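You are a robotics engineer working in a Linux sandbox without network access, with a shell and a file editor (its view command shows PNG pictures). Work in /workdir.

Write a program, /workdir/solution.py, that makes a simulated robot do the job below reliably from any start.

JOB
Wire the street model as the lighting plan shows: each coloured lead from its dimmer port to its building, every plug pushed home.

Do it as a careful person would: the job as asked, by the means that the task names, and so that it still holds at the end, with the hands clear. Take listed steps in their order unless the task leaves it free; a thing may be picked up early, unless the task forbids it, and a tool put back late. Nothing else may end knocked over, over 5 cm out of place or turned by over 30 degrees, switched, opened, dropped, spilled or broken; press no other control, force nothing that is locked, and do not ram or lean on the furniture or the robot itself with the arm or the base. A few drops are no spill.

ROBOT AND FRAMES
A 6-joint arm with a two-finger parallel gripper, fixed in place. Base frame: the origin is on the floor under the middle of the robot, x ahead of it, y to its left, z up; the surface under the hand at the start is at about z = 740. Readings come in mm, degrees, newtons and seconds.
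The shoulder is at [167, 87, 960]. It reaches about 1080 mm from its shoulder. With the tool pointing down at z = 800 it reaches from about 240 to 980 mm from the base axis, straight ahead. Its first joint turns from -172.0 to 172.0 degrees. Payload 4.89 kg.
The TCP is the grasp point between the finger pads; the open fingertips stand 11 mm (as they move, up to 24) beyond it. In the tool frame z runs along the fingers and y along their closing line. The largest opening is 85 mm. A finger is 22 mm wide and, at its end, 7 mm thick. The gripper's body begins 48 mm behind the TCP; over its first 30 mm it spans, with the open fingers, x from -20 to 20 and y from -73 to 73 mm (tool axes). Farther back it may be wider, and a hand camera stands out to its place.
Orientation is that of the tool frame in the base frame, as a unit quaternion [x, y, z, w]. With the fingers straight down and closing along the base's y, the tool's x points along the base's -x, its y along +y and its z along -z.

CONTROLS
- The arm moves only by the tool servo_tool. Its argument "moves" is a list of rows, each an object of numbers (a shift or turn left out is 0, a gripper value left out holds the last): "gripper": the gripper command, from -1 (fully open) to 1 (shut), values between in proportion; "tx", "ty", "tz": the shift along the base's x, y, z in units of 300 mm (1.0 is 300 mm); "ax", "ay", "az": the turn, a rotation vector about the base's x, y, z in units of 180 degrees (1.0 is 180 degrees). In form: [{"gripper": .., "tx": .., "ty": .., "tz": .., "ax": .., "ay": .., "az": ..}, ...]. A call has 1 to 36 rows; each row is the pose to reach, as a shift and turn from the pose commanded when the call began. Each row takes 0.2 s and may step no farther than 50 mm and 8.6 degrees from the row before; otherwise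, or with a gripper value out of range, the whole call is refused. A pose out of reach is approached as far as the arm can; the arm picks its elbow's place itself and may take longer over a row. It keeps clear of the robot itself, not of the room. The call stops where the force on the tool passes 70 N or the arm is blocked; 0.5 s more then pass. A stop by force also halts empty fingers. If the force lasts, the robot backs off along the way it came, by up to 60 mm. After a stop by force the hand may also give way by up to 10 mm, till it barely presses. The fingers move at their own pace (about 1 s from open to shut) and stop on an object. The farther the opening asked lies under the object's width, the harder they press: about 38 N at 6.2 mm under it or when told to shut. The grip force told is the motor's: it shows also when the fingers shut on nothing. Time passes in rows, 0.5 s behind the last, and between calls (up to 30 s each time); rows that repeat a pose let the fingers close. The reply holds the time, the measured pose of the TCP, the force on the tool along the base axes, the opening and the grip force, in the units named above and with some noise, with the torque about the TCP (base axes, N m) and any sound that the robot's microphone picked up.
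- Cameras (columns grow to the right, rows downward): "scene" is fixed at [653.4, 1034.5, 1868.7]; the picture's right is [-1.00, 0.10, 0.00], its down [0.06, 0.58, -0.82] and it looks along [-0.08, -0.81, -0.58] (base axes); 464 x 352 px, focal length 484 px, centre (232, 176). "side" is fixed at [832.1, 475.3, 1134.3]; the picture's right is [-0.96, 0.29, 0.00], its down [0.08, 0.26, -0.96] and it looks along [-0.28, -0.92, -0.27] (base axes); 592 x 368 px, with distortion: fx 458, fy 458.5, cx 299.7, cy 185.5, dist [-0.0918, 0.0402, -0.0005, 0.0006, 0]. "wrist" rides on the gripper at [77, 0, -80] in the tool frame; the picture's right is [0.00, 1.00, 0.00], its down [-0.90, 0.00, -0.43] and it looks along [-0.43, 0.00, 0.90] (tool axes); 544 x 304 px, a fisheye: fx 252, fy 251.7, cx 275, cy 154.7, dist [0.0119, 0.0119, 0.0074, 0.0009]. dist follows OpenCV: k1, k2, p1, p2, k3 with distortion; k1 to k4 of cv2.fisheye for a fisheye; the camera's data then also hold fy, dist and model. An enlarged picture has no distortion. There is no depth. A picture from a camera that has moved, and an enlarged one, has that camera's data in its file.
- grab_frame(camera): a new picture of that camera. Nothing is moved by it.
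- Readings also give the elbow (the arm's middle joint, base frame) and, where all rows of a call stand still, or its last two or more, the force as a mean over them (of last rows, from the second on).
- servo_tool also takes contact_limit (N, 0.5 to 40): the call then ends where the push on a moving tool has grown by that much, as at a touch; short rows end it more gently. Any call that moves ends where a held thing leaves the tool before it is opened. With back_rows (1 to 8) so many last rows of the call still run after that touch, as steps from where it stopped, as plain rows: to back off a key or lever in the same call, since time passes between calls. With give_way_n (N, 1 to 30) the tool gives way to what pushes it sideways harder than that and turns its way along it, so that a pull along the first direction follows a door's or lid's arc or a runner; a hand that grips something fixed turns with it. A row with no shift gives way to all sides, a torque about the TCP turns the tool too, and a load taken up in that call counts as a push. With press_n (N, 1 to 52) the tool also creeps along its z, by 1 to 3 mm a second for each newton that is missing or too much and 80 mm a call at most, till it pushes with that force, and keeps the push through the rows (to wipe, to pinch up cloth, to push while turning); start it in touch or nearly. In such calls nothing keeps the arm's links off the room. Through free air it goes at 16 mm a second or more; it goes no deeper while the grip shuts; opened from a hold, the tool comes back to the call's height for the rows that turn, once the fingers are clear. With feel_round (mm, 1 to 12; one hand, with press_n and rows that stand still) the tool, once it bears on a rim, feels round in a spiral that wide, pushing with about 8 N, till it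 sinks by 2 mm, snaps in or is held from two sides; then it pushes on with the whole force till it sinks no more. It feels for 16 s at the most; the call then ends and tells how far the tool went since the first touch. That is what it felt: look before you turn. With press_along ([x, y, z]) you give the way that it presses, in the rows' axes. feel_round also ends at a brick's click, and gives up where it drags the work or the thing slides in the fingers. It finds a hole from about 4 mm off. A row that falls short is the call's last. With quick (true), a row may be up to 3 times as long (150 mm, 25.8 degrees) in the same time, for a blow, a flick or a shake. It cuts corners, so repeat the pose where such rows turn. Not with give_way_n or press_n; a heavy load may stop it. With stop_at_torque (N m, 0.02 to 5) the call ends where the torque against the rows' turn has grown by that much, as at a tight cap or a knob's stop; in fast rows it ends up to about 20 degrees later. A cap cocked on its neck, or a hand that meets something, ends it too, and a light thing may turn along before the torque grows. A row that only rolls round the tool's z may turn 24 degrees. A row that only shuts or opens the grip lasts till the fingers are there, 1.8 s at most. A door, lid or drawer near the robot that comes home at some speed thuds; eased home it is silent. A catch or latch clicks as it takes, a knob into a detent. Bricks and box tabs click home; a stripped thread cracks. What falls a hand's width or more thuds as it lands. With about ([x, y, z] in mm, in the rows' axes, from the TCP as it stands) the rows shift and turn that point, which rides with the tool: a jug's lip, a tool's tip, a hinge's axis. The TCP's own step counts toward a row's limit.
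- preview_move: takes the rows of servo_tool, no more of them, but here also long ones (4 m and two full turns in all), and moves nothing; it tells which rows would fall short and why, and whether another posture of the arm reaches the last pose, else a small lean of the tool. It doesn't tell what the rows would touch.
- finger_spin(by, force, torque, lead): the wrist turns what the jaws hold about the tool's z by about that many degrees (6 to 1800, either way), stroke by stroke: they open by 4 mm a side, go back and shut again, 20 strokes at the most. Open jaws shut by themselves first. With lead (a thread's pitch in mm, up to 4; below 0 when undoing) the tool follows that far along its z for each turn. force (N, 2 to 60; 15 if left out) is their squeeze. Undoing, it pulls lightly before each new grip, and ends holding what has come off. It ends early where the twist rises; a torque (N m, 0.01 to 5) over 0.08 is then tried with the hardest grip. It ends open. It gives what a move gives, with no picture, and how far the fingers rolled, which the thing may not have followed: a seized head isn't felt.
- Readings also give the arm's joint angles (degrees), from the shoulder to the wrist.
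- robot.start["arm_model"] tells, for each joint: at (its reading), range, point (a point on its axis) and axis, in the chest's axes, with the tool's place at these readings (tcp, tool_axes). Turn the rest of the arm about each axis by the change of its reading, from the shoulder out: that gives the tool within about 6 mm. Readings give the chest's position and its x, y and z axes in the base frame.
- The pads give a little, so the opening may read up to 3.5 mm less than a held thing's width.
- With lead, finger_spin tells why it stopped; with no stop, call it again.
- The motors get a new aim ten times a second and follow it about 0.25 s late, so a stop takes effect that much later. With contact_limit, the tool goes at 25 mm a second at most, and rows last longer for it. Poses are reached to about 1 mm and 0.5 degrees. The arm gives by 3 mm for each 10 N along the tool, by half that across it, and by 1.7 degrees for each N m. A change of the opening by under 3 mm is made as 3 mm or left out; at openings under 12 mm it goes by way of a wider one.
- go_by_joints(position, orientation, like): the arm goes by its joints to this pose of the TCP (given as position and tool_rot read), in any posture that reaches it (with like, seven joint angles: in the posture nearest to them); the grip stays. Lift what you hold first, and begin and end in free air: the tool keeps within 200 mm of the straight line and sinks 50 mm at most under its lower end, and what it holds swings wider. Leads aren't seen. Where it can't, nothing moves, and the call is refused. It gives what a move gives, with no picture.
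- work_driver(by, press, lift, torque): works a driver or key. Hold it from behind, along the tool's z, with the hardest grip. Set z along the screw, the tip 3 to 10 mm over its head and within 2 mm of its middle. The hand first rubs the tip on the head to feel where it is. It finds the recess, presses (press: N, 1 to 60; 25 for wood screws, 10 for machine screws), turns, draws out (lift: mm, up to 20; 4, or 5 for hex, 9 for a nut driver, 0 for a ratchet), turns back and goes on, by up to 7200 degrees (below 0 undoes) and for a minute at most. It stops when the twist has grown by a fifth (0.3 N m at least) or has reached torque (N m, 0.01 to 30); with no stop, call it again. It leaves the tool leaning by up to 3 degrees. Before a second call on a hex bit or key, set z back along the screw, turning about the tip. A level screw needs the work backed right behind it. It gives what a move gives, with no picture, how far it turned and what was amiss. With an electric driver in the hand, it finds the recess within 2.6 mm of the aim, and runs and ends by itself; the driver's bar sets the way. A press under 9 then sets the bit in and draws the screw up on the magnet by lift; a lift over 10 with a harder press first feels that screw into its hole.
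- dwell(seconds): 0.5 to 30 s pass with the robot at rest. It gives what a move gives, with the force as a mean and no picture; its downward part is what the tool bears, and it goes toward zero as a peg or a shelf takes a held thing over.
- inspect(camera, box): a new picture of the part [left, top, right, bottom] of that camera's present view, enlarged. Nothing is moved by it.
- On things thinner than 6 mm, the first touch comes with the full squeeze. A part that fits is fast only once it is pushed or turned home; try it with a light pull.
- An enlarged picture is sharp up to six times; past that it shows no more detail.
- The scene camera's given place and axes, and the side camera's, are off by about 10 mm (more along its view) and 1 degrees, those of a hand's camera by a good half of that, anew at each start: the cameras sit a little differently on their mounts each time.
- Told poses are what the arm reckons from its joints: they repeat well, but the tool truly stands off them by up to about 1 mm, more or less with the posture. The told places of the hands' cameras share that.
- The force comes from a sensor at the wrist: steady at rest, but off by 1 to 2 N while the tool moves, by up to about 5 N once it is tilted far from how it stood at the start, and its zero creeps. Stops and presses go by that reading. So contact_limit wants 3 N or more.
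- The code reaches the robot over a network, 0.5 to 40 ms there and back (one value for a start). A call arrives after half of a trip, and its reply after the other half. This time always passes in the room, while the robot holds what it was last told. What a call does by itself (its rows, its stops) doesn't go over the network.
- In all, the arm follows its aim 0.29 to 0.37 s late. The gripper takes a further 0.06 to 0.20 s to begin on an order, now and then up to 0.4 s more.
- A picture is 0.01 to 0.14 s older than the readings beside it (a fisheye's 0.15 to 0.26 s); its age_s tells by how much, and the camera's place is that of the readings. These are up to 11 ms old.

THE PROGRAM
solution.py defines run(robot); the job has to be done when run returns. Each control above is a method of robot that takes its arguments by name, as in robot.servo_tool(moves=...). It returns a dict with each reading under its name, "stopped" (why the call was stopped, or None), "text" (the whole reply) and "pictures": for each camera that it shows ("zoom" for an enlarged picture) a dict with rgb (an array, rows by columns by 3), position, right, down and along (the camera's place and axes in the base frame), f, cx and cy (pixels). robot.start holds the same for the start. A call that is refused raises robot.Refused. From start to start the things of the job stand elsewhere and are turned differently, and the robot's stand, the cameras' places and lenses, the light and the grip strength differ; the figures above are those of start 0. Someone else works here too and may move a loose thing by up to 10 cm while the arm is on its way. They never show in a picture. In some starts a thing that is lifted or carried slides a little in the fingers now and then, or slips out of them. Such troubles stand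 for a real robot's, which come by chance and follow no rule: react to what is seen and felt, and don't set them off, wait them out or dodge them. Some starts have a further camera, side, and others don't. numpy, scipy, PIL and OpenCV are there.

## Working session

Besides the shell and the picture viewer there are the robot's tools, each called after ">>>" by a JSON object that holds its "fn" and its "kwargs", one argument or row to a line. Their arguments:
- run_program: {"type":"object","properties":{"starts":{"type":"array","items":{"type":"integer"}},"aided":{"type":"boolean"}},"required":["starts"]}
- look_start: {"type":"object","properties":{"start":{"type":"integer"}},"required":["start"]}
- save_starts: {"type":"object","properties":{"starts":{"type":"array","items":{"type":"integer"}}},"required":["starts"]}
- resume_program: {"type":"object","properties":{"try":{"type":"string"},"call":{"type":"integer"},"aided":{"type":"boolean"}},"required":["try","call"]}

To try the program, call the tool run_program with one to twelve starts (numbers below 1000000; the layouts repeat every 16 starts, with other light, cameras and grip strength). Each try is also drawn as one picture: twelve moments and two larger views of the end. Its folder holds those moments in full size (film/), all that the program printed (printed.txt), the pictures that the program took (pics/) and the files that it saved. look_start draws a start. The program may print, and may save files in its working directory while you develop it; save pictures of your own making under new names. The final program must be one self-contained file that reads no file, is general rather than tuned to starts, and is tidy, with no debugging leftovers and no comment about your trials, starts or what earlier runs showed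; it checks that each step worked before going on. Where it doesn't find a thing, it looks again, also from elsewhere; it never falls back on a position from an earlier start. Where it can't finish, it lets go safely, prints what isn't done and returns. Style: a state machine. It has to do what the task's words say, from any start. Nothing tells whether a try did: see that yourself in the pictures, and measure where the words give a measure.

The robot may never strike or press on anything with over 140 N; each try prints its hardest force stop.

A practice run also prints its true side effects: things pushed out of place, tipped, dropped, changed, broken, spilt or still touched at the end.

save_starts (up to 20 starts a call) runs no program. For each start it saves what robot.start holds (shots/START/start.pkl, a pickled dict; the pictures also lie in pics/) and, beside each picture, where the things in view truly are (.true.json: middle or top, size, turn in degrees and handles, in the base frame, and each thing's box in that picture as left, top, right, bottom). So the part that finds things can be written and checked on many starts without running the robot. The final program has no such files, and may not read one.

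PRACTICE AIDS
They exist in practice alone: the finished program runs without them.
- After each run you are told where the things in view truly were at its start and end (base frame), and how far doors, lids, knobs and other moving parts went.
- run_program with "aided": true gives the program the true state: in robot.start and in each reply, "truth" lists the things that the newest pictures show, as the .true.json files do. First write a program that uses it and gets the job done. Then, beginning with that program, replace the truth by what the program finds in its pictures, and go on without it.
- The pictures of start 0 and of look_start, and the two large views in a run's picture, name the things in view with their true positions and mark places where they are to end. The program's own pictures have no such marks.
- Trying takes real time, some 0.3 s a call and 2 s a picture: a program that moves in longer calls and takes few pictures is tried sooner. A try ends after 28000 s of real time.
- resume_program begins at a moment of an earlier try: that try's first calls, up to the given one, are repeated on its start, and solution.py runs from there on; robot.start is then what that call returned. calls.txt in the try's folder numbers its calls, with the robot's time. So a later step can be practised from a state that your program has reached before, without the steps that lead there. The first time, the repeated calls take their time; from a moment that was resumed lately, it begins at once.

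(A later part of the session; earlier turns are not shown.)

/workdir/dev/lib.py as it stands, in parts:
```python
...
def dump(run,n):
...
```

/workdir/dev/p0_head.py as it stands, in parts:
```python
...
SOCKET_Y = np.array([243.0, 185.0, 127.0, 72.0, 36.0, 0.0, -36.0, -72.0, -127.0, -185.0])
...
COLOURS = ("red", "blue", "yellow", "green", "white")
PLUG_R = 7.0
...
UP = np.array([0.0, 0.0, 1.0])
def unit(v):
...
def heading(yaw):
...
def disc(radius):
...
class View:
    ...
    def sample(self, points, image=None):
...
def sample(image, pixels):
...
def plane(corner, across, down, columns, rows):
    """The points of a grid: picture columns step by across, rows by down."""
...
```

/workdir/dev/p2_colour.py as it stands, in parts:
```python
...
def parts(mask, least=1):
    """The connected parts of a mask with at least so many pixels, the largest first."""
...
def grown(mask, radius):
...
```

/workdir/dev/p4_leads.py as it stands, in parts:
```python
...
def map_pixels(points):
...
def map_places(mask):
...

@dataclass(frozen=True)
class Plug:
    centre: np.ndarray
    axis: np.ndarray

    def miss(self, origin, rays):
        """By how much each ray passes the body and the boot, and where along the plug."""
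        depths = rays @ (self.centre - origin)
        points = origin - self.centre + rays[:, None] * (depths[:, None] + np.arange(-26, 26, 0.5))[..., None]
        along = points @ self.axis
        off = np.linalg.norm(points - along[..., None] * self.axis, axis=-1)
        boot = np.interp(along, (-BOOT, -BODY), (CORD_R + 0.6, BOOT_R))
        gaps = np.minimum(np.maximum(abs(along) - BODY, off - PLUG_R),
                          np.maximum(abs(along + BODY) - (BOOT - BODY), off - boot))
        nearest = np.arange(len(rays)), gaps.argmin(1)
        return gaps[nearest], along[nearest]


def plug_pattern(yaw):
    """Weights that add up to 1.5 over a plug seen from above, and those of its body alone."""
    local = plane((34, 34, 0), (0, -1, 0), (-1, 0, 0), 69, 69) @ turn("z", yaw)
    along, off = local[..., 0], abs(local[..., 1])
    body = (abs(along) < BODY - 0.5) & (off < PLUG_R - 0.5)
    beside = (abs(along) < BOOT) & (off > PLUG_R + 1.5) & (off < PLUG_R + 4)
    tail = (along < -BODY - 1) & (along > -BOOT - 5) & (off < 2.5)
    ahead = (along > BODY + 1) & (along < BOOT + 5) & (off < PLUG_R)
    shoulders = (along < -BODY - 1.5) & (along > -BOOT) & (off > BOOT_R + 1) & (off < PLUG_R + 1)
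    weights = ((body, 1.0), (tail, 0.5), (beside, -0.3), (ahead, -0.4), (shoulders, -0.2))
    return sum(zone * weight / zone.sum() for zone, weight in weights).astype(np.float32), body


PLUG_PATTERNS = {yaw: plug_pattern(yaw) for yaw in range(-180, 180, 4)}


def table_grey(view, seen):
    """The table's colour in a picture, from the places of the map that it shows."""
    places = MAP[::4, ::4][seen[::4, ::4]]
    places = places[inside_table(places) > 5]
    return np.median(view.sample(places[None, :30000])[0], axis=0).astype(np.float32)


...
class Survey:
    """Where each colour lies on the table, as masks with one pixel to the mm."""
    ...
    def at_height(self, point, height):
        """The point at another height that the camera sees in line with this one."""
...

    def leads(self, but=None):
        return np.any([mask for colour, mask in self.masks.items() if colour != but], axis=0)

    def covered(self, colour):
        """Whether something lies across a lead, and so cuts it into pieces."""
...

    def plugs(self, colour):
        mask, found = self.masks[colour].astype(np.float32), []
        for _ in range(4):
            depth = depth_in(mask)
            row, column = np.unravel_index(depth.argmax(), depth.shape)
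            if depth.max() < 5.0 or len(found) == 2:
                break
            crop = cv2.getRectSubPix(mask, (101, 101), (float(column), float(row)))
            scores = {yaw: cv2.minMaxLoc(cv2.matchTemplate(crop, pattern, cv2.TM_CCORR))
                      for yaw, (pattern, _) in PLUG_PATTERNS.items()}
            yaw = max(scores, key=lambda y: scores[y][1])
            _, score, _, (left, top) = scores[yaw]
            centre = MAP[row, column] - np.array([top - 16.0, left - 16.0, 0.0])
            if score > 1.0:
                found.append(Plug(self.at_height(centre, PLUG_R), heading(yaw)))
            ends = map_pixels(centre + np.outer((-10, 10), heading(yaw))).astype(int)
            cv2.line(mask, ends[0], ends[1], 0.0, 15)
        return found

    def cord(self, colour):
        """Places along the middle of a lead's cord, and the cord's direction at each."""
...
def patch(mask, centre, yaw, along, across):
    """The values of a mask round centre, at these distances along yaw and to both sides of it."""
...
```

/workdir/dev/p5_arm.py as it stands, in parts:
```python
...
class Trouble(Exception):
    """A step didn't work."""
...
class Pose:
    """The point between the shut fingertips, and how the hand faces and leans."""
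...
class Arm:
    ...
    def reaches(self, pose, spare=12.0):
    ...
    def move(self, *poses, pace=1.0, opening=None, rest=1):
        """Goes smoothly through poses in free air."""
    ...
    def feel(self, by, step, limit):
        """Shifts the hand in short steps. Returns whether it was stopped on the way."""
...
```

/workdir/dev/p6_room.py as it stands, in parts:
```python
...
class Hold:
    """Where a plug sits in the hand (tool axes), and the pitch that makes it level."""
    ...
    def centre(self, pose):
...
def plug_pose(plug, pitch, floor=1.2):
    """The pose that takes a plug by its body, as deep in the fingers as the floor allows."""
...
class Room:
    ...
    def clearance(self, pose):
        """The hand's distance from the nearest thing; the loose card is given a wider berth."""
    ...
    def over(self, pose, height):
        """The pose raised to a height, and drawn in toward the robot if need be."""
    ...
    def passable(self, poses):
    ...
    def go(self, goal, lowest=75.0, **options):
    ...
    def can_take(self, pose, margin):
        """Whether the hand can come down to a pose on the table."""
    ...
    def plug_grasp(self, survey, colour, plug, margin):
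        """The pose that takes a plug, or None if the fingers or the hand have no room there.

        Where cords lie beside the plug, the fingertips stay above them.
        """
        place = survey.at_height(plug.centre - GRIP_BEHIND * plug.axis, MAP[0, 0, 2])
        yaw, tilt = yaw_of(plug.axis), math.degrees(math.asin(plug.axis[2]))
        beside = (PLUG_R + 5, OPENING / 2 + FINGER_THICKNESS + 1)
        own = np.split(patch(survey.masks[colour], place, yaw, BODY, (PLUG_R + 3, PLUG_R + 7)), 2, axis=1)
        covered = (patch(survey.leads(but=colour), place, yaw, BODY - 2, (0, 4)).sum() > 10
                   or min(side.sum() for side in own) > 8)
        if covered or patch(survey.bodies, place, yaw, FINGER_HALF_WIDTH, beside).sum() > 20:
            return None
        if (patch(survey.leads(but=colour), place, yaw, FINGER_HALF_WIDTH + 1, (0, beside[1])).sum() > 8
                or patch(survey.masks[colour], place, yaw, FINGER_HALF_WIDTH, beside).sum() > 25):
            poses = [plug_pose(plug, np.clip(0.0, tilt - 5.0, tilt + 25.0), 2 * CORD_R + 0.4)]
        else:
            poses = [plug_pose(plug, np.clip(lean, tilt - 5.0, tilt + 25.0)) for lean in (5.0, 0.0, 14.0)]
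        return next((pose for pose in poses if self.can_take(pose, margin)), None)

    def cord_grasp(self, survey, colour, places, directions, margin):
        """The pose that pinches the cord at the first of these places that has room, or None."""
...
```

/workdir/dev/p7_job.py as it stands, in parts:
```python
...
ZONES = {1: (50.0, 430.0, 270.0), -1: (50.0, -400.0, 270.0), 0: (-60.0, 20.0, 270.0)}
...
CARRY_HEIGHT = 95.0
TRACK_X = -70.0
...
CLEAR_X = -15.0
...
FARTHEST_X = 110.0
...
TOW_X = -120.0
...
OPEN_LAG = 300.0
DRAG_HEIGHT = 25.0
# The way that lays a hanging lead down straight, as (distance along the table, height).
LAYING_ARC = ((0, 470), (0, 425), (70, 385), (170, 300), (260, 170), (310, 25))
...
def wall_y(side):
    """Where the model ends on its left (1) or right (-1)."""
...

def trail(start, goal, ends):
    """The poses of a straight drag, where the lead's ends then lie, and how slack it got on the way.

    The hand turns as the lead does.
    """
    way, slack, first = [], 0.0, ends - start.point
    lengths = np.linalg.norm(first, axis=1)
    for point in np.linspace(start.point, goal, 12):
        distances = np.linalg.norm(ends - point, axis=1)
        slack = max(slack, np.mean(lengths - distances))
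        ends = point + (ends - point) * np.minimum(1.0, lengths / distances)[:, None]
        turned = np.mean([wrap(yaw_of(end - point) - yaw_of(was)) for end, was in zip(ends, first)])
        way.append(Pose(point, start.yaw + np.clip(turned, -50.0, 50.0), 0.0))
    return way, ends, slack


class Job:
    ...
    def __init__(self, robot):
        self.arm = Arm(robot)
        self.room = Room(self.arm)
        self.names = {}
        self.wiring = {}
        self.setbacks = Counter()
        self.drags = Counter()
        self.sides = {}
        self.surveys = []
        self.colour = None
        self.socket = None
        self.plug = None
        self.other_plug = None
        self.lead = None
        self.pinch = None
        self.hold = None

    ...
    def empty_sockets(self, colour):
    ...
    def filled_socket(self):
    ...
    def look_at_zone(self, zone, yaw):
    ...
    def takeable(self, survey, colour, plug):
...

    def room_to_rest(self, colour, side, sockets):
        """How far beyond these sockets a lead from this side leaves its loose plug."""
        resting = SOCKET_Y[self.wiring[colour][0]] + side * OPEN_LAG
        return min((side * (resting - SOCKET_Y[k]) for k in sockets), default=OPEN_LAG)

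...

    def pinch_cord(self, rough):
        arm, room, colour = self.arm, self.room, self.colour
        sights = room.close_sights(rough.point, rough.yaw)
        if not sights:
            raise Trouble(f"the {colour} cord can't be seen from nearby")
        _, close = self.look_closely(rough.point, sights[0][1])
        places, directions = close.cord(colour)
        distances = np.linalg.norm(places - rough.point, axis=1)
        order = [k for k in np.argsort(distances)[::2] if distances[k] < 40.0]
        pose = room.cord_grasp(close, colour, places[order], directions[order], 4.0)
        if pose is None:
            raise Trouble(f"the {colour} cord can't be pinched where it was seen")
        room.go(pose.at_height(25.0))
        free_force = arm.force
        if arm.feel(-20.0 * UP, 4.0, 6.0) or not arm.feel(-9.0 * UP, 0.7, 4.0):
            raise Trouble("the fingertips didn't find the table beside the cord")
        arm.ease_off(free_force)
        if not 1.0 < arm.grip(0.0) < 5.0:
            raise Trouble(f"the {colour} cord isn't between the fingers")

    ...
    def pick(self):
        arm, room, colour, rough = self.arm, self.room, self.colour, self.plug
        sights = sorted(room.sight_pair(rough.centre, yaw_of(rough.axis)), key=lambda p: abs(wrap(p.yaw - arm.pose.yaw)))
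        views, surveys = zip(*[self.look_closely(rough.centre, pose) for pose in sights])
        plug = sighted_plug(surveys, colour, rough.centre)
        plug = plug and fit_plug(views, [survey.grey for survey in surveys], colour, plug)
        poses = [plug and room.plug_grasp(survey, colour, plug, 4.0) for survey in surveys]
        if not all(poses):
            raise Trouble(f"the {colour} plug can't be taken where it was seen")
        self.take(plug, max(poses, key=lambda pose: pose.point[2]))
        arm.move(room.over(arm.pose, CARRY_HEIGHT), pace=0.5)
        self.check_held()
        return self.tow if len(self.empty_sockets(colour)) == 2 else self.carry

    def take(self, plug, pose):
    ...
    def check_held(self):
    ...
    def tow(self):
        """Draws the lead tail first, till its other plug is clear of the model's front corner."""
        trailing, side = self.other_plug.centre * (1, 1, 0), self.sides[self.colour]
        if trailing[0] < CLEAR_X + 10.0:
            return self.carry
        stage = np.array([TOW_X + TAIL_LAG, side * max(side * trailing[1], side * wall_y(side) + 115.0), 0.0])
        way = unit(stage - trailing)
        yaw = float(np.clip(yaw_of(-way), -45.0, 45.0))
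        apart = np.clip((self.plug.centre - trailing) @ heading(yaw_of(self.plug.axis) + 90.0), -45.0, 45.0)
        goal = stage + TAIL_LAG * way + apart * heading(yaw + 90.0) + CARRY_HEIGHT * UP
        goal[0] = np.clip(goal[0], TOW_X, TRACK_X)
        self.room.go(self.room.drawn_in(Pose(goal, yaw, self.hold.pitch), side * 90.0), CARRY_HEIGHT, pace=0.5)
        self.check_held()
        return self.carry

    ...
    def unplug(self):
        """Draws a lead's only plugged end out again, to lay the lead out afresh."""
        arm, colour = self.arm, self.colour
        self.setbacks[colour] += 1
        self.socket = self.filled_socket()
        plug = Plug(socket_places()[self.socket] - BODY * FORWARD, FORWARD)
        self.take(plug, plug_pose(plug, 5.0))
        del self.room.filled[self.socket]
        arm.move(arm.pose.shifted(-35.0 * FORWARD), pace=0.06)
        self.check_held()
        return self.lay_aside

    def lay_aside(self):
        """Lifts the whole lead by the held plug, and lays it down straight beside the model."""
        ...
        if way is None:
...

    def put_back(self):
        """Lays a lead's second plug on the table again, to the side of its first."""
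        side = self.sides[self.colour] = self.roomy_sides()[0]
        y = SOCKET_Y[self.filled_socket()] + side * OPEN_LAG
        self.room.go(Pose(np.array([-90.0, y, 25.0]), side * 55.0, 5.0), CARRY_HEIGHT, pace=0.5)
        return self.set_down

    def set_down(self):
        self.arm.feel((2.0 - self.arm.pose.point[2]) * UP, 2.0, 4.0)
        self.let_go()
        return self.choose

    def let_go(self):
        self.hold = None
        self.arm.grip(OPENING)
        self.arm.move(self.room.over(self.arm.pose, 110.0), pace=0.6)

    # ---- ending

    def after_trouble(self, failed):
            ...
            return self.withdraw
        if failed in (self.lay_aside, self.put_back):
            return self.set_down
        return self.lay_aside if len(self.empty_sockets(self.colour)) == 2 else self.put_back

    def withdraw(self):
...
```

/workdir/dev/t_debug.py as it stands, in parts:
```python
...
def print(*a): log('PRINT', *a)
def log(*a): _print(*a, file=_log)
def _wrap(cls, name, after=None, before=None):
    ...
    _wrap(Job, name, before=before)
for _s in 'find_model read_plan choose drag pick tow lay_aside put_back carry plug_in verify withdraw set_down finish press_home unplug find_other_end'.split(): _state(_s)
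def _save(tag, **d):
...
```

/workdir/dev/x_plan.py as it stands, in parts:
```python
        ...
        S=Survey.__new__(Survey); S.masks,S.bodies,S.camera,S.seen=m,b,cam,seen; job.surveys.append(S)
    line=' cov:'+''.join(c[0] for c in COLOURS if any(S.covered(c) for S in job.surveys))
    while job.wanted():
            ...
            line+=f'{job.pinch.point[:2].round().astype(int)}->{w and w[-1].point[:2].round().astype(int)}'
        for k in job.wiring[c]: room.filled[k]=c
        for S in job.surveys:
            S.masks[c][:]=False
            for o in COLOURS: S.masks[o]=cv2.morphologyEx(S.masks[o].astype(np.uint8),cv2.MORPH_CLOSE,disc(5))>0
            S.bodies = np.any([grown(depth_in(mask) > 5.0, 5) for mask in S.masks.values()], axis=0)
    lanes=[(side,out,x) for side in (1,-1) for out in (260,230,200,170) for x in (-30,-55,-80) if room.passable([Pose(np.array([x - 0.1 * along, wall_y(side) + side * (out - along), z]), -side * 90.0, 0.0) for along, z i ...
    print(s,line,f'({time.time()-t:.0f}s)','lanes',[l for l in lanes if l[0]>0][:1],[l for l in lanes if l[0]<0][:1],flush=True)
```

View /workdir/v/a.png

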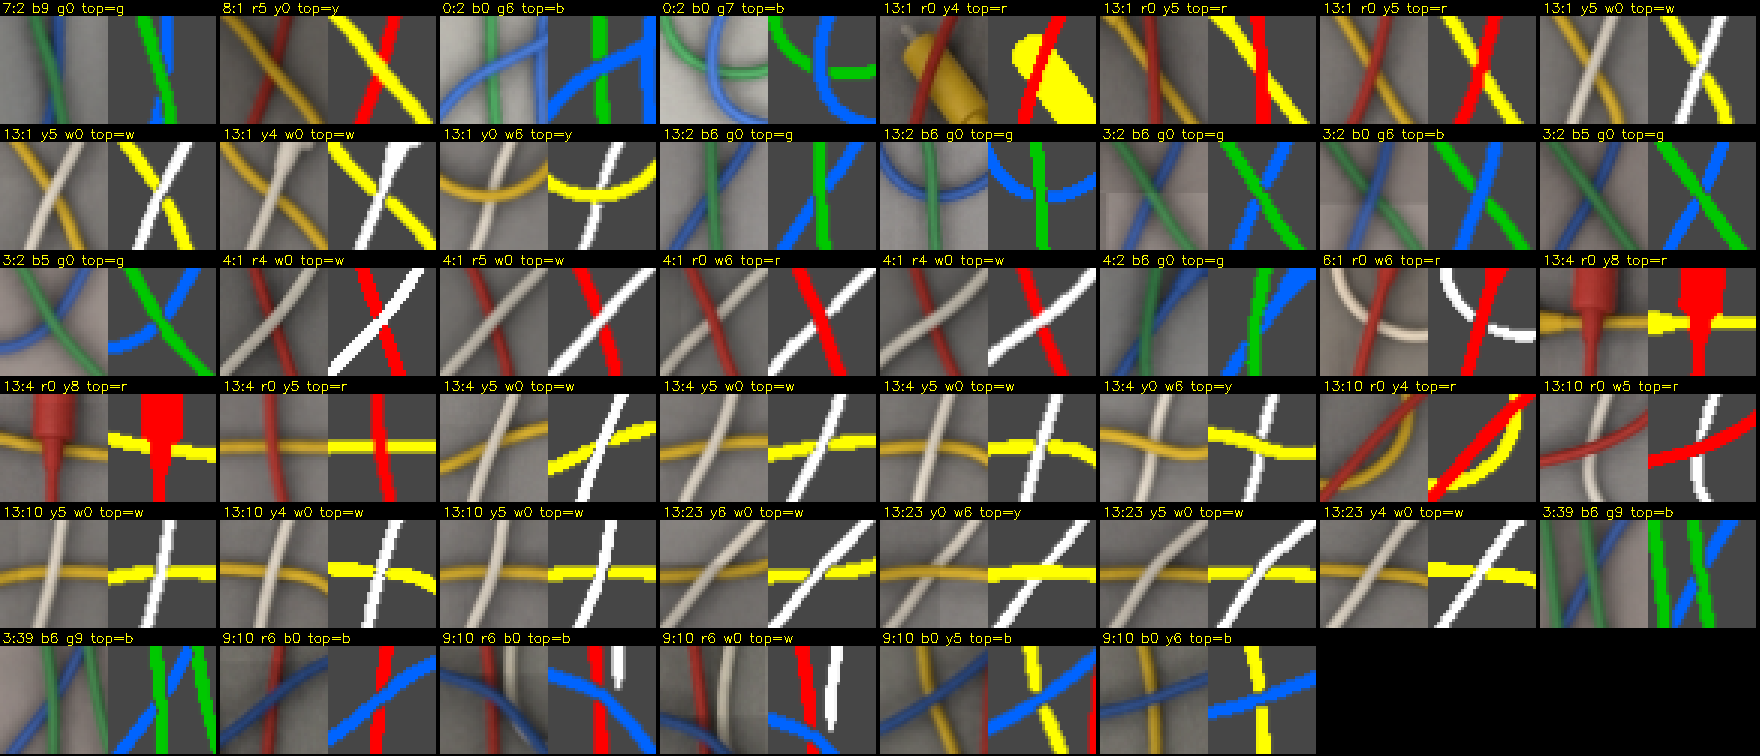

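```bash
cd /workdir && ls -la dev/old* && grep -n "def \|^[A-Z_]* =" dev/old_p7_hoist.txt | head -70 && sed -n '/def hoist/,/def carry/p' dev/old_p7_hoist.txt | head -90; for r in 015 016 017 018 019; do dev/brief.sh $r 110 | cut -c1-200 | head -24; done
```

```text
-rw-r--r-- 1 agent agent 22022 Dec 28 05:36 dev/old_p7_cordhoist.txt
-rw-r--r-- 1 agent agent 19081 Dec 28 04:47 dev/old_p7_hoist.txt
6:ZONES = {"left": (50.0, 430.0, 270.0), "right": (50.0, -400.0, 270.0), "front": (-60.0, 20.0, 270.0)}
8:SOCKET_SIGHTS = ((0, 0, 50), (0, 35, 50), (185, 0, 50), (185, -30, 30), (0, 0, 25), (0, -35, 50),
10:FORWARD = heading(0.0)
12:CARRY_HEIGHT = 95.0
13:TRACK_X = -55.0
15:HOIST_HEIGHT = 470.0
17:LAYING_ARC = np.array([(0, 420), (130, 395), (250, 335), (350, 240), (405, 150), (430, CARRY_HEIGHT)])
18:MOST_SETBACKS = 10
21:def beside_model(y, distance):
30:    def __init__(self, robot):
46:    def run(self):
56:    def empty_sockets(self, colour):
59:    def wanted(self):
66:    def find_model(self):
80:    def measure_model(self):
101:    def read_plan(self):
114:    def look_at_zone(self, zone, yaw):
126:    def look_closely(self, point, pose):
131:    def choose(self):
149:    def takeable(self, colour, plugs):
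157:    def plan_step(self, wanted):
173:    def find_other_end(self):
188:    def choose_pinch(self, colour, plugs):
196:    def shift(self):
230:    def pick(self):
245:    def take(self, plug, pose):
255:    def holds_plug(self):
258:    def check_held(self):
262:    def hoist(self):
282:    def at_socket(self, distance):
286:    def carry(self):
296:    def plug_in(self):
316:    def gaps(self, sockets):
324:    def check_plug(self):
327:    def verify(self):
335:    def mend(self, gaps):
349:    def press_home(self):
353:    def unplug(self):
369:    def recover(self):
381:    def lay_down(self):
386:    def finish(self):
395:def run(robot):
    def hoist(self):
        """Lifts the whole lead by the held plug, and lays it out from the side toward its socket.

        That leaves the other plug on top of everything, clear of the model and the table's edge.
        """
        arm, room = self.arm, self.room
        end = self.at_socket(-TRACK_X).at_height(CARRY_HEIGHT)
        span = LAYING_ARC[-1, 0]
        start = np.array([25.0, beside_model(end.point[1] + self.side * span, 110.0), HOIST_HEIGHT])
        top = room.over(Pose(start, 0.0, end.pitch), HOIST_HEIGHT)
        room.go(top, HOIST_HEIGHT, pace=0.45)
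        self.check_held()
        arc = [top.shifted((end.point - top.point) * distance / span).at_height(height)
               for distance, height in LAYING_ARC]
        arm.move(top.at_height(HOIST_HEIGHT - 20.0), pace=0.3, rest=0)
        arm.move(arc[0], pace=0.04, rest=3)
        arm.move(*arc[1:], pace=0.45)
        self.check_held()
        return self.carry

    def at_socket(self, distance):
        """The pose that has the held plug's middle at a distance in front of its socket."""
        return self.hold.pose_for(socket_places()[self.socket] - distance * FORWARD)

    def carry(self):
== 015_start0
 [3:-191,64,-294]
    PRINT shift: the red cord can't be pinched where it was seen
    PRINT shift: the arm was stopped: stopped in row 14: the force on the tool passed its limit at 84 N (the readi
 [5:] [7:-182,-55,-294]
    PRINT shift: the arm was stopped: stopped in row 17: the force on the tool passed its limit at 79 N (the readi
    PRINT shift: the fingertips didn't find the table beside the cord
    PRINT shift: the green cord can't be pinched where it was seen
    PRINT shift: the blue cord can't be pinched where it was seen
    PRINT shift: the blue cord isn't between the fingers
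    PRINT not done: 1 of the red lead's plugs aren't in
    PRINT not done: 2 of the blue lead's plugs aren't in
    PRINT not done: 2 of the green lead's plugs aren't in
    PRINT not done: 1 of the white lead's plugs aren't in

== 015_start5
 [7:-191,-78,-294]
    PRINT shift: the arm was stopped: stopped in row 17: the force on the tool passed its limit at 81 N (the readi
    PRINT shift: the fingertips didn't find the table beside the cord
    PRINT shift: the yellow cord can't be pinched where it was seen
    PRINT shift: there is no clear way for the hand
 [6:-179,-15,-291]
    PRINT shift: the arm was stopped: stopped in row 16: the force on the tool passed its limit at 79 N (the readi
    PRINT shift: the green cord can't be pinched where it was seen
== 016_start0

== 016_start1

== 016_start2

== 017_start0
 [3:-133,-214,7]
    #101 {'press_n': 40.0, 'feel_round': 5.0} [-15.5 -71.1  34.7] F [-3.8 -0.4  1. ] gap 13.6 ['the tool went sinc
 [7:-130,-357,7] [5:-80,-236,7] [6:48,313,8] unplug#229:green
== 017_start5
 [3:-112,-195,7] [7:-85,-365,7]
    #125 {'press_n': 40.0, 'feel_round': 5.0} [-15.6 126.2  34.1] F [-6.3 -2.1  0.7] gap 13.7 ['the tool went sinc
 [5:-39,-296,7] [6:-46,311,7] unplug#245:green
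== 017_start6
 [5:-61,-236,7] [3:2,-293,7] [7:-24,-271,7]
    #185 {'press_n': 40.0, 'feel_round': 5.0} [-12.2 127.3  32.7] F [-2.1  0.7  1.6] gap 13.7 ['the tool went sinc
 [4:-57,307,7] [6:-161,229,7]
== 018_start0
 [3:-88,-210,7]
    #144 {'press_n': 40.0, 'feel_round': 5.0} [-15.9 -71.4  34.7] F [-2.4 -0.6  0.5] gap 13.9 ['the tool went sinc
 [7:-74,-292,7]
    #170 {'press_n': 40.0, 'feel_round': 5.0} [-14.7 127.5  33. ] F [-1.6  0.1  0.2] gap 13.6 ['the tool went sinc
 [5:]
    PRINT pick: the yellow plug can't be taken where it was seen
 unplug#251:yellow
== 018_start5
 [3:-134,-170,7]
    #144 {'press_n': 40.0, 'feel_round': 5.0} [-16.2 -72.6  36.8] F [-4.1  0.3 -0.2] gap 13.7 ['the tool went sinc
    PRINT plug_in: the white plug didn't go home

== 019_start0
 [6:-62,223,7] [4:-204,59,-258] unplug#145:blue [4:-168,342,7] unplug#172:blue [4:-166,350,7] [5:]
    #280 {'press_n': 40.0, 'feel_round': 5.0} [-14.2 243.6  32.3] F [-2.7 -0.1  1.7] gap 13.6 ['the tool went sinc
 [3:-71,-197,7] unplug#330:red [3:-65,-203,13] unplug#357:red [3:-62,-202,7] unplug#384:red [3:-63,-202,7] unplug#411:red [3:-103,418,7] [7:-46,-332,7]
== 019_start1
 [4:-184,34,-288] unplug#87:blue [4:-185,35,-288] unplug#130:blue [4:-184,34,-288] unplug#172:blue
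    #191 {'press_n': 40.0, 'feel_round': 5.0} [-17.2  37.2  31.8] F [-6.4  0.1  2.9] gap 13.6 ['the tool went sinc
 [4:-29,-307,7] [6:-126,265,7] [5:-49,-391,15]
    #382 {'contact_limit': 24.0} [ -9.8 243.1  31.7] F [-2.2 -0.1 -0.6] gap 0.0 ['stopped in row 15: the held thin
    #383 {'press_n': 40.0, 'feel_round': 5.0} [ -9.9 242.7  32.5] F [-7.9  5.5 -1.2] gap 0.0 ['the tool went since
    PRINT plug_in: the yellow plug didn't go home
 unplug#397:yellow [5:-61,-399,16]
    PRINT pick: the yellow plug can't be taken where it was seen
 unplug#440:yellow [5:-61,-395,15]
    #485 {'press_n': 40.0, 'feel_round': 5.0} [-10.  248.6  30. ] F [-6.4 -1.5 -2.3] gap 13.9 ['the tool went sinc
    #513 {'press_n': 40.0, 'feel_round': 5.0} [-15.8 243.7  32.6] F [-7.8 -0.1  1.8] gap 13.6 ['the tool went sinc
 [3:-73,-225,11] unplug#554:red [3:-71,-205,7] unplug#581:red [3:-87,-195,7] unplug#608:red [3:-49,-242,14] unplug#632:red [3:-187,68,-296] unplug#675:red [3:-186,69,-296] unplug#717:red [3:-186,70,-2
== 019_start2
 [4:-159,360,8] [6:-76,210,7] [5:] [3:-68,-202,10] unplug#268:red [3:-40,-228,7] unplug#295:red [3:-48,-224,7] unplug#321:red [3:-49,-226,7] unplug#347:red [3:-191,72,-295] unplug#389:red [3:-114,455,
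    #477 {'press_n': 40.0, 'feel_round': 5.0} [-17.5  72.6  32. ] F [-2.1 -0.1  0.5] gap 13.5 ['the tool went sinc
 [3:-109,458,7] [7:-70,-342,7]
== 019_start5
 [6:-47,304,10] unplug#56:green [6:-49,301,10] unplug#84:green
    #103 {'press_n': 40.0, 'feel_round': 5.0} [-18.4 -37.4  30.9] F [ 5.7 -0.1 -2.1] gap 13.7 ['the tool went sinc
```

```bash
cd /workdir && cat dev/x_take.py; python3 dev/x_take.py 022_start9:9 blue; python3 dev/x_take.py 022_start13:9 red
```

```text
import sys; sys.path.insert(0,'dev'); from lib import *
run,n=sys.argv[1].split(':'); d=dump(run,int(n)); job=d['job']; S=Survey(d['views'],d['screens']); job.survey=S; room=job.room
for colour in sys.argv[2:]:
  for plug in S.plugs(colour):
    place = S.at_height(plug.centre - GRIP_BEHIND * plug.axis, MAP[0, 0, 2]); yaw=yaw_of(plug.axis)
    beside = (PLUG_R + 5, OPENING / 2 + FINGER_THICKNESS + 1)
    print(colour,plug.centre,yaw,'covered',patch(S.leads(but=colour), place, yaw, BODY - 2, (0, 4)).sum(),'bodies',patch(S.bodies, place, yaw, FINGER_HALF_WIDTH, beside).sum(),'others',patch(S.leads(but=colour), place, yaw, FINGER_HALF_WIDTH + 1, (0, beside[1])).sum())
    for pitch in (0,5,14):
        p=plug_pose(plug,pitch); print(pitch,job.arm.reaches(p,16),job.arm.reaches(p.at_height(35)),round(room.clearance(p),1),room.passable([p,room.over(p,190)]))
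    print('grasp',room.plug_grasp(S,colour,plug,8.0),'sights',len(room.close_sights(plug.centre,yaw)),room.sight_pair(plug.centre,yaw) is not None)
blue [-43.8 303.2   7. ] 56.0 covered 0 bodies 0 others 0
0 True True 2.7 True
5 True True 3.8 True
14 True True 5.3 True
grasp None sights 10 True
red [  11.8 -234.     7. ] -48.00000000000001 covered 0 bodies 22 others 32
0 True True 0.0 True
5 True True 0.0 True
14 True True 0.0 True
grasp None sights 7 True
```

```bash
cd /workdir && cp dev/p7_job.py dev/old_p7_run022.txt && python3 - <<'E'
import re
p='dev/p4_leads.py'; s=open(p).read()
old=s[s.index('    def leads(self, but=None):'):s.index('    def plugs(self, colour):')]
new='''    def leads(self, colours):
        return np.any([np.zeros_like(self.seen), *(self.masks[colour] for colour in colours)], axis=0)

    def others(self, colour):
        return self.leads(set(COLOURS) - {colour})

    def crossings_over(self, colour, others):
        """How often these other leads lie across a lead, and so cut it into pieces."""
        mask = self.masks[colour]
        bridged = mask | (grown(self.leads(others), 2) & grown(mask, 14))
        return len(parts(mask)) - sum((part & mask).any() for part in parts(bridged))

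    def uncut_from(self, colour, plug):
        """How much of a lead is seen in one piece with this plug, in square mm."""
        return max((part.sum() for part in parts(self.masks[colour])
                    if patch(part, plug.centre, 0.0, PLUG_R, (0, PLUG_R)).any()), default=0)

'''
s=s.replace(old,new); open(p,'w').write(s)
p='dev/p6_room.py'; s=open(p).read()
s=s.replace('survey.leads(but=colour)','survey.others(colour)'); open(p,'w').write(s)

p='dev/p7_job.py'; s=open(p).read()
def sub(a,b,new):
    global s
    i=s.index(a); j=s.index(b,i); s=s[:i]+new+s[j:]
sub('# The way that lays a hanging','MOST_SETBACKS','''# A lead that is held this high by a plug hangs free, with its other plug HANG_BACK behind the hand.
HOIST_HEIGHT = 470.0
HANG_BACK = 80.0
# The way that lays a hanging lead down straight, as (share of the way along the table, height).
LAYING_ARC = ((0.0, HOIST_HEIGHT), (0.0, 425.0), (0.23, 385.0), (0.56, 300.0), (0.86, 170.0),
              (1.0, CARRY_HEIGHT))
''')
sub('@dataclass(frozen=True)\nclass Lead','def trail','''@dataclass(frozen=True)
class Lead:
    """A lead as a survey shows it, and how often loose leads lie across it."""
    colour: str
    survey: Survey
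    covered: int

    @property
    def middle(self):
        return map_places(self.survey.masks[self.colour]).mean(0)

    @property
    def side(self):
        return 1 if self.middle[1] > 0 else -1

    @cached_property
    def plugs(self):
        """The plugs that are in sight: first the one at the uncovered end, or that nearer to the model."""
        return sorted(self.survey.plugs(self.colour), key=lambda plug: (
            -self.survey.uncut_from(self.colour, plug) if self.covered else self.side * plug.centre[1]))

    @property
    def ends(self):
        """Where the plugs lie, or else the rearmost place at which the lead is seen."""
        places = map_places(self.survey.masks[self.colour])
        return np.array([plug.centre for plug in self.plugs] or [places[np.argmax(places[:, 0])]])

    @property
    def behind(self):
        """Whether a plug lies so far back that it would catch on the model's corner."""
        return self.ends[:, 0].max() > CLEAR_X + 10.0

    @property
    def towable(self):
        """Whether the lead will follow its inner plug along the table and leave the other within reach."""
        return (not self.covered and len(self.plugs) == 2
                and all(plug.centre[0] < FARTHEST_X and plug.axis[0] > 0.3 for plug in self.plugs))


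''')
s=s.replace('''        self.other_plug = None
        self.lead = None
''','''        self.lead = None
''')
s=s.replace('''    def wanted(self):''','''    def loose(self, but):
        """The leads that aren't plugged in at all."""
        return [colour for colour in self.wiring if colour != but and len(self.empty_sockets(colour)) == 2]

    def lead_in(self, survey, colour):
        return Lead(colour, survey, survey.crossings_over(colour, self.loose(but=colour)))

    def wanted(self):''')
sub('    def room_to_rest','    def pinch_cord','''    def crowding(self, side, y, sockets):
        """How badly the cords of these sockets would crowd a loose plug that lies at y."""
        room = min((side * (y - SOCKET_Y[k]) for k in sockets), default=OPEN_LAG)
        return np.interp(room, (20, 45, 75), (4, 0.7, 0))

    def hindrance(self, lead, leads):
        """How much it would disturb or crowd the other leads to take this one first."""
        others = [other for other in leads if other is not lead]
        crossed = sum(0 < other.middle[1] / lead.middle[1] < 1 for other in others)
        crowding = [self.crowding(other.side, SOCKET_Y[self.wiring[other.colour][0]] + other.side * OPEN_LAG,
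                                  self.wiring[lead.colour]) for other in others]
        return 8.0 * lead.covered + crossed + max(crowding, default=0.0)

    def plan_step(self, wanted):
        """Settles which lead comes next, and returns the state that begins on it, or None."""
        surveys = {c: max(self.surveys, key=lambda survey: survey.masks[c].sum()) for c in wanted}
        leads = [self.lead_in(survey, c) for c, survey in surveys.items() if survey.masks[c].sum() > 1000]
        self.sides.update({lead.colour: lead.side for lead in leads})
        for lead in sorted(leads, key=lambda lead: self.hindrance(lead, leads)):
            self.lead, self.colour, self.socket = lead, lead.colour, self.wiring[lead.colour][0]
            free = [plug for plug in lead.plugs if self.takeable(lead.survey, lead.colour, plug)]
            first_free = bool(free) and len(lead.plugs) == 2 and free[0] is lead.plugs[0]
            ready = first_free and (lead.towable or lead.covered)
            if not ready and self.drags[lead.colour] < (4 if not free else 1 if lead.behind else 0):
                self.pinch = self.choose_pinch(lead)
                if self.pinch:
                    return self.drag
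            if free:
                self.plug = free[self.setbacks[lead.colour] // 4 % len(free)]
                return self.pick
        return None

    def find_other_end(self):
        """Looks for the loose plug of a lead that is plugged in at its other end."""
        colour = self.colour
        self.socket, = self.empty_sockets(colour)
        expected = (-40.0, SOCKET_Y[self.filled_socket()] + self.sides[colour] * OPEN_LAG, 190.0)
        for zone in (expected, ZONES[0], ZONES[self.sides[colour]]):
            survey = self.look_at_zone(zone, 0.0)
            if survey and survey.masks[colour].any():
                self.lead = self.lead_in(survey, colour)
                for self.plug in self.lead.plugs:
                    ready = not self.lead.covered and self.takeable(survey, colour, self.plug)
                    return self.pick if ready and self.setbacks[colour] % 3 < 2 else self.unplug
        return self.unplug

    def clutter(self):
        """A function that tells for places on the table how much of the other loose leads lies near."""
        mask = np.any([survey.leads(self.loose(but=self.colour)) for survey in self.surveys], axis=0)
        near = cv2.GaussianBlur(grown(mask, 20).astype(np.float32), (0, 0), 8)
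        return lambda places: sample(near, map_pixels(np.reshape(places, (1, -1, 3)))).mean()

    # ---- moving a lead by its cord

    def choose_pinch(self, lead):
        """A pose on the cord, or None: near its middle to draw the lead forward, else near one plug."""
        places, directions = lead.survey.cord(lead.colour)
        distances = np.linalg.norm(places[:, None] - lead.ends, axis=2)
        if lead.behind:
            costs = 0.4 * distances[:, 0] - 1.4 * distances.min(1)
        else:
            costs = abs(distances[:, self.drags[lead.colour] % len(lead.ends)] - 70.0)
        order = np.argsort(costs)[::3]
        return self.room.cord_grasp(lead.survey, lead.colour, places[order], directions[order], 7.0)

    def drag_way(self, lead, start):
        """The way from a pinch that trails a lead's plugs to a free place off the model's corner."""
        distances = np.linalg.norm(lead.ends - start.point, axis=1)
        trailing, clutter, options = lead.ends[distances < distances.min() + 70.0], self.clutter(), []
        for x, out in itertools.product(np.arange(-270.0, 0.0, 20.0), np.arange(-60.0, 360.0, 20.0)):
            goal = np.array([x, wall_y(lead.side) + lead.side * out, DRAG_HEIGHT])
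            way, ends, slack = trail(start.at_height(DRAG_HEIGHT), goal, trailing)
            inner = ends[np.argmin(lead.side * ends[:, 1])]
            grasp = plug_pose(Plug(inner * (1, 1, 0) + PLUG_R * UP, unit((inner - goal) * (1, 1, 0))), 5.0)
            cost = (np.linalg.norm(goal - start.point) / 100.0 + slack / 15.0
                    + max(0.0, 40.0 - np.linalg.norm(ends - trailing, axis=1).max()) / 10.0
                    + max(0.0, ends[:, 0].max() - CLEAR_X + 10.0) / 40.0
                    + max(0.0, TOW_X + 15.0 - ends[:, 0].min()) / 10.0
                    + max(0.0, 42.0 - self.room.clearance(grasp)) / 12.0
                    + 1.4 * clutter(ends) + 3.0 * (not self.arm.reaches(grasp, 30.0)))
            options.append((cost, way))
        return next((way for way in cheapest_first(options) if self.room.passable([start, *way])), None)

''')
s=s.replace('''def trail(start''','''def cheapest_first(options):
    return [option for _, option in sorted(options, key=lambda pair: pair[0])]


def trail(start''')
s=s.replace('''        return self.tow if len(self.empty_sockets(colour)) == 2 else self.carry
''','''        if len(self.empty_sockets(colour)) == 1:
            return self.carry
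        return self.tow if self.lead.towable and rough is self.lead.plugs[0] else self.hoist
''')
s=s.replace('''        trailing, side = self.other_plug.centre * (1, 1, 0), self.sides[self.colour]
''','''        trailing, side = self.lead.plugs[1].centre * (1, 1, 0), self.lead.side
''')
s=s.replace('''    def at_socket(self''','''    def lane(self):
        """The way that lays the hanging lead down toward its socket, with its other plug on a free place."""
        end, clutter, options = self.at_socket(-TRACK_X), self.clutter(), []
        for side, span, x in itertools.product((1, -1), (300.0, 265.0, 230.0), (-70.0, -40.0, -95.0)):
            start = np.array([x, end.point[1] + side * span, 0.0])
            way = [Pose(start + share * (end.point - start), -side * 90.0, end.pitch).at_height(height)
                   for share, height in LAYING_ARC]
            landing = start + plane((-20, side * HANG_BACK / 2, 0), (10, 0, 0), (0, side * 10, 0), 5, 6)
            grasp = plug_pose(Plug(landing[3, 2] + PLUG_R * UP, heading(side * 90.0)), 5.0)
            cost = (4.0 * clutter(landing) + clutter([pose.point for pose in way])
                    + (300.0 - span) / 50.0 + abs(x - TRACK_X) / 60.0
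                    + self.crowding(side, grasp.point[1], self.room.filled)
                    + max(0.0, 42.0 - self.room.clearance(grasp)) / 12.0
                    + 3.0 * (not self.arm.reaches(grasp, 30.0))
                    + 0.5 * self.setbacks[self.colour] * (side == self.sides[self.colour]))
            options.append((cost, way))
        return next((way for way in cheapest_first(options)
                     if self.arm.reaches(way[0]) and self.room.passable(way)), None)

    def hoist(self):
        """Lifts the whole lead by the held plug, which draws it out of any other, and lays it straight."""
        arm, room = self.arm, self.room
        way = self.lane()
        if way is None:
            raise Trouble(f"there is no room to lay the {self.colour} lead out")
        middle = np.clip(self.lead.middle, (TRACK_X, -np.inf, 0.0), (40.0, np.inf, 0.0))
        top = room.over(Pose(middle, arm.pose.yaw, self.hold.pitch), HOIST_HEIGHT)
        room.go(top.at_height(190.0), CARRY_HEIGHT, pace=0.5, rest=3)
        if arm.feel(top.point - arm.pose.point, 10.0, 5.0):
            raise Trouble(f"the {self.colour} lead is caught")
        room.go(way[0], HOIST_HEIGHT, pace=0.3, rest=5)
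        arm.move(way[1], pace=0.1)
        arm.move(*way[2:], pace=0.35)
        self.sides[self.colour] = 1 if way[0].yaw < 0 else -1
        self.check_held()
        return self.carry

    def at_socket(self''')
s=s.replace('''        self.check_held()
        return self.lay_aside
''','''        self.check_held()
        return self.hoist
''')
sub('    def lay_aside','    def set_down','''    def put_back(self):
        """Lays the held plug on a free place of the table again, within its cord's reach."""
        colour, clutter, options = self.colour, self.clutter(), []
        if len(self.empty_sockets(colour)) == 1:
            places = [(side, SOCKET_Y[self.filled_socket()] + side * OPEN_LAG) for side in (1, -1)]
        else:
            side = self.sides[colour]
            places = [(side, wall_y(side) + side * out) for out in (170.0, 210.0, 130.0)]
        for (side, y), x in itertools.product(places, (-90.0, -60.0)):
            pose = Pose(np.array([x, y, 25.0]), side * 55.0, 5.0)
            options.append((2.0 * clutter(pose.point) + self.crowding(side, y, self.room.filled)
                            + 0.5 * (side != self.sides[colour])
                            + 9.0 * (not self.room.can_take(pose.at_height(2.0), 15.0)), (side, pose)))
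        self.sides[colour], pose = cheapest_first(options)[0]
        self.room.go(pose, CARRY_HEIGHT, pace=0.5)
        return self.set_down

''')
s=s.replace('''        if failed in (self.lay_aside, self.put_back):
            return self.set_down
        return self.lay_aside if len(self.empty_sockets(self.colour)) == 2 else self.put_back
''','''        return self.set_down if failed in (self.pick, self.put_back) else self.put_back
''')
s=s.replace('''        self.arm.feel((2.0 - self.arm.pose.point[2]) * UP, 2.0, 4.0)
''','''        self.arm.move(self.arm.pose.at_height(min(self.arm.pose.point[2], 45.0)), pace=0.5)
        self.arm.feel((2.0 - self.arm.pose.point[2]) * UP, 2.0, 4.0)
''')
open(p,'w').write(s)
E
sed -i 's/pick tow lay_aside put_back/pick tow hoist put_back/' dev/t_debug.py; sed -i 's/lay_aside/hoist/' dev/brief.sh
cat >> dev/t_debug.py <<'E'
_wrap(Job, 'lane', lambda self, r: log('  lane', r and r[0].vector))
E
python3 - <<'E'
p='/workdir/dev/x_plan.py'; s=open(p).read()
s=s.replace("''.join(c[0] for c in COLOURS if any(S.covered(c) for S in job.surveys))","''.join(c[0]*max(job.lead_in(S,c).covered for S in job.surveys) for c in COLOURS)")
s=s.replace("        for k in job.wiring[c]","        if st==job.pick and not (job.lead.towable and job.plug is job.lead.plugs[0]):\n            job.hold=Hold(np.zeros(3),5.0); w=job.lane(); line+=f'HOIST{job.plug.centre[:2].round().astype(int)}->{w and w[0].point[:2].round().astype(int)}'\n        for k in job.wiring[c]")
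i=s.index("    lanes=[(side"); s=s[:i]+"    print(s,line,f'({time.time()-t:.0f}s)',flush=True)\n"
open(p,'w').write(s)
E
python3 - <<'E'
import sys; sys.path.insert(0,'/workdir/dev'); from lib import *
for s,run in ((3,'022_start3'),(4,'022_start4')):
    SS=[]
    for n in (1,2):
        d=dump(run,n); S=Survey(d['views'],d['screens']); SS.append((S.masks,S.bodies,S.camera,S.seen))
    pickle.dump((*d['frame'],*d['card'],SS),open(f'/workdir/v/lay{s}.pkl','wb'))
E
python3 dev/x_plan.py 0 1 2 3 4 5 6 7 8 9 10 11 12 13 14 15
```

```text
0  cov:gg blue:drag[ -8 316]->[-190  412] green:drag[  6 345]->[-250  412] yellow:drag[ -66 -208]->[-250 -295] red:pick white:pick (4s)
1  cov: blue:drag[-150  280]->[-270  352] green:drag[-99 429]->[-250  432] yellow:drag[-144 -125]->[-270 -315] white:pick red:drag[  29 -494]->[-230 -555] (4s)
2  cov: blue:drag[-115  417]->[-230  472] green:drag[ 10 424]->[-250  472] yellow:drag[ -44 -278]->[-250 -355] red:pick white:pick (4s)
3  cov:bbbg red:drag[  64 -362]->[-210 -315] blue:drag[-62 393]->[-230  552] green:pick yellow:drag[-106 -191]->[-250 -355] white:drag[ -29 -370]->[-250 -375] (4s)
4  cov:rrrbw green:drag[-47 297]->[-270  352] blue:drag[-113  464]->[-230  492] yellow:drag[-146 -229]->[-210 -355] red:drag[   3 -435]->[-250 -295] white:drag[  29 -313]->[-230 -215] (6s)
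5  cov: blue:drag[-94 279]->[-270  372] green:drag[-11 404]->[-250  412] yellow:drag[ -86 -225]->[-150 -455] red:drag[  27 -368]->[-250 -295] white:drag[ -80 -500]->[-230 -315] (7s)
6  cov:w blue:drag[-76 288]->[-270  352] green:pick yellow:drag[ -85 -293]->[-270 -295] red:pick white:drag[ -28 -378]->[-250 -375] (4s)
7  cov:bb red:drag[ -11 -396]->[-250 -435] green:drag[-50 323]->[-250  392] blue:drag[ 19 359]->[-250  432] yellow:drag[ -60 -215]->[-250 -355] white:drag[ -98 -531]->[-250 -535] (6s)
8  cov:rrg blue:drag[-121  364]->[-250  412] green:drag[  3 399]->[-250  432] yellow:drag[  85 -304]->[-150 -335] red:drag[  17 -282]->[-250 -315] white:pick (5s)
9  cov:yy blue:drag[ -7 298]->[-270  372] green:drag[-104  421]->[-250  432] red:pick yellow:drag[-111 -286]->[-250 -355] white:drag[ -18 -420]->[-250 -395] (5s)
10  cov: red:drag[  65 -350]->[-230 -455] blue:drag[-150  342]->[-270  332] green:drag[-88 396]->[-250  372] yellow:drag[-146 -349]->[-250 -355] white:drag[ -50 -543]->[-250 -475] (6s)
11  cov: blue:drag[-99 257]->[-270  352] green:drag[-53 490]->[-250  532] yellow:drag[-113 -273]->[-270 -255] red:drag[ -10 -338]->[-250 -295] white:pick (5s)
12  cov:w blue:drag[-50 305]->[-270  352] green:pick yellow:drag[-107 -198]->[-270 -355] red:drag[  42 -353]->[-250 -375] white:drag[  14 -469]->[-250 -475] (5s)
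13  cov:bbyyyyyyw red:drag[  25 -313]->[-250 -315] green:pick blue:drag[-47 411]->[-230  492] yellow:drag[ -29 -420]->[-230 -335] white:pick (4s)
14  cov:yy blue:drag[-150  328]->[-270  352] green:drag[-22 398]->[-250  412] yellow:drag[-103 -360]->[-150 -455] red:pick white:drag[ -57 -422]->[-230 -315] (5s)
15  cov:ry blue:drag[-148  402]->[-230  452] green:pick yellow:drag[-107 -336]->[-250 -355] red:pick white:pick (3s)
```

```bash
cd /workdir && cat > dev/x_relay.py <<'E'
import sys; sys.path.insert(0,'/workdir/dev'); from lib import *
# refreshes v/layN.pkl from the newest runs
for s in range(16):
    runs=sorted(os.path.basename(r) for r in glob.glob('/workdir/runs/0[2-9]*') if int(r.split('start')[1])%16==s and os.path.exists(r+'/d002_survey.pkl'))
    if not runs: print('none',s); continue
    SS=[]
    for n in (1,2):
        d=dump(runs[-1],n); S=Survey(d['views'],d['screens']); SS.append((S.masks,S.bodies,S.camera,S.seen))
    pickle.dump((*d['frame'],*d['card'],SS),open(f'/workdir/v/lay{s}.pkl','wb'))
E
python3 dev/x_relay.py
python3 - <<'E'
p='/workdir/dev/x_plan.py'; s=open(p).read()
s=s.replace("            S.masks[c][:]=False\n","            near=grown(S.masks[c],5); S.masks[c][:]=False\n")
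s=s.replace("S.masks[o]=cv2.morphologyEx(S.masks[o].astype(np.uint8),cv2.MORPH_CLOSE,disc(5))>0","S.masks[o]|=near&grown(S.masks[o],5)&(cv2.morphologyEx(grown(S.masks[o],1).astype(np.uint8),cv2.MORPH_CLOSE,disc(12))>0)")
open(p,'w').write(s)
E
python3 dev/x_plan.py 0 3 4 5 7 8 9 12 13; python3 dev/x_show.py 6 022_start9:1 021_start8:1 021_start8:2 022_start12:1 022_start4:1 021_start7:2
```

```text
none 2
none 6
none 14
none 15
0  cov:gg blue:drag[-11 318]->[-190  412] green:drag[  5 349]->[-250  372] yellow:drag[ -66 -209]->[-250 -295] red:pick white:pick (4s)
3  cov:bbbg red:drag[  64 -362]->[-210 -315] white:drag[ -29 -370]->[-250 -375] yellow:drag[-106 -191]->[-270 -295] green:pickHOIST[ 64 448]->[ -70 -336] blue:drag[-63 390]->[-250  412] (5s)
4  cov:rrrbw green:drag[-47 297]->[-270  352] blue:drag[-113  464]->[-230  492] yellow:drag[-146 -229]->[-210 -355] white:pickHOIST[ 209 -449]->[ -70 -372] red:drag[   3 -435]->[-250 -295] (6s)
5  cov: blue:drag[-94 280]->[-270  372] green:drag[-11 403]->[-250  432] yellow:drag[ -85 -225]->[-150 -455] red:drag[  28 -361]->[-250 -295] white:drag[ -77 -507]->[-230 -315] (6s)
7  cov:bb red:drag[ -10 -396]->[-250 -455] green:drag[-50 322]->[-250  392] blue:drag[ 19 361]->[-250  432] yellow:drag[ -60 -217]->[-250 -355] white:drag[ -99 -527]->[-250 -535] (6s)
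8  cov:rr blue:drag[-122  364]->[-250  412] green:drag[  2 399]->[-250  412] yellow:drag[  83 -303]->[-150 -335] red:drag[  18 -277]->[-250 -295] white:pick (5s)
9  cov:yy blue:drag[ -8 299]->[-270  372] green:drag[-105  410]->[-250  412] red:pick yellow:drag[-115 -285]->[-250 -355] white:drag[ -22 -420]->[-250 -415] (5s)
12  cov:w blue:drag[-50 304]->[-270  352] green:pick yellow:drag[-108 -201]->[-270 -355] red:drag[  47 -366]->[-250 -395] white:drag[  12 -464]->[-250 -455] (5s)
13  cov:bbyyyyyyw red:drag[  24 -314]->[-250 -315] green:pick blue:drag[-48 412]->[-230  492] white:pickHOIST[  85 -436]->[ -95 -372] yellow:drag[ -33 -447]->[-250 -335] (5s)
```

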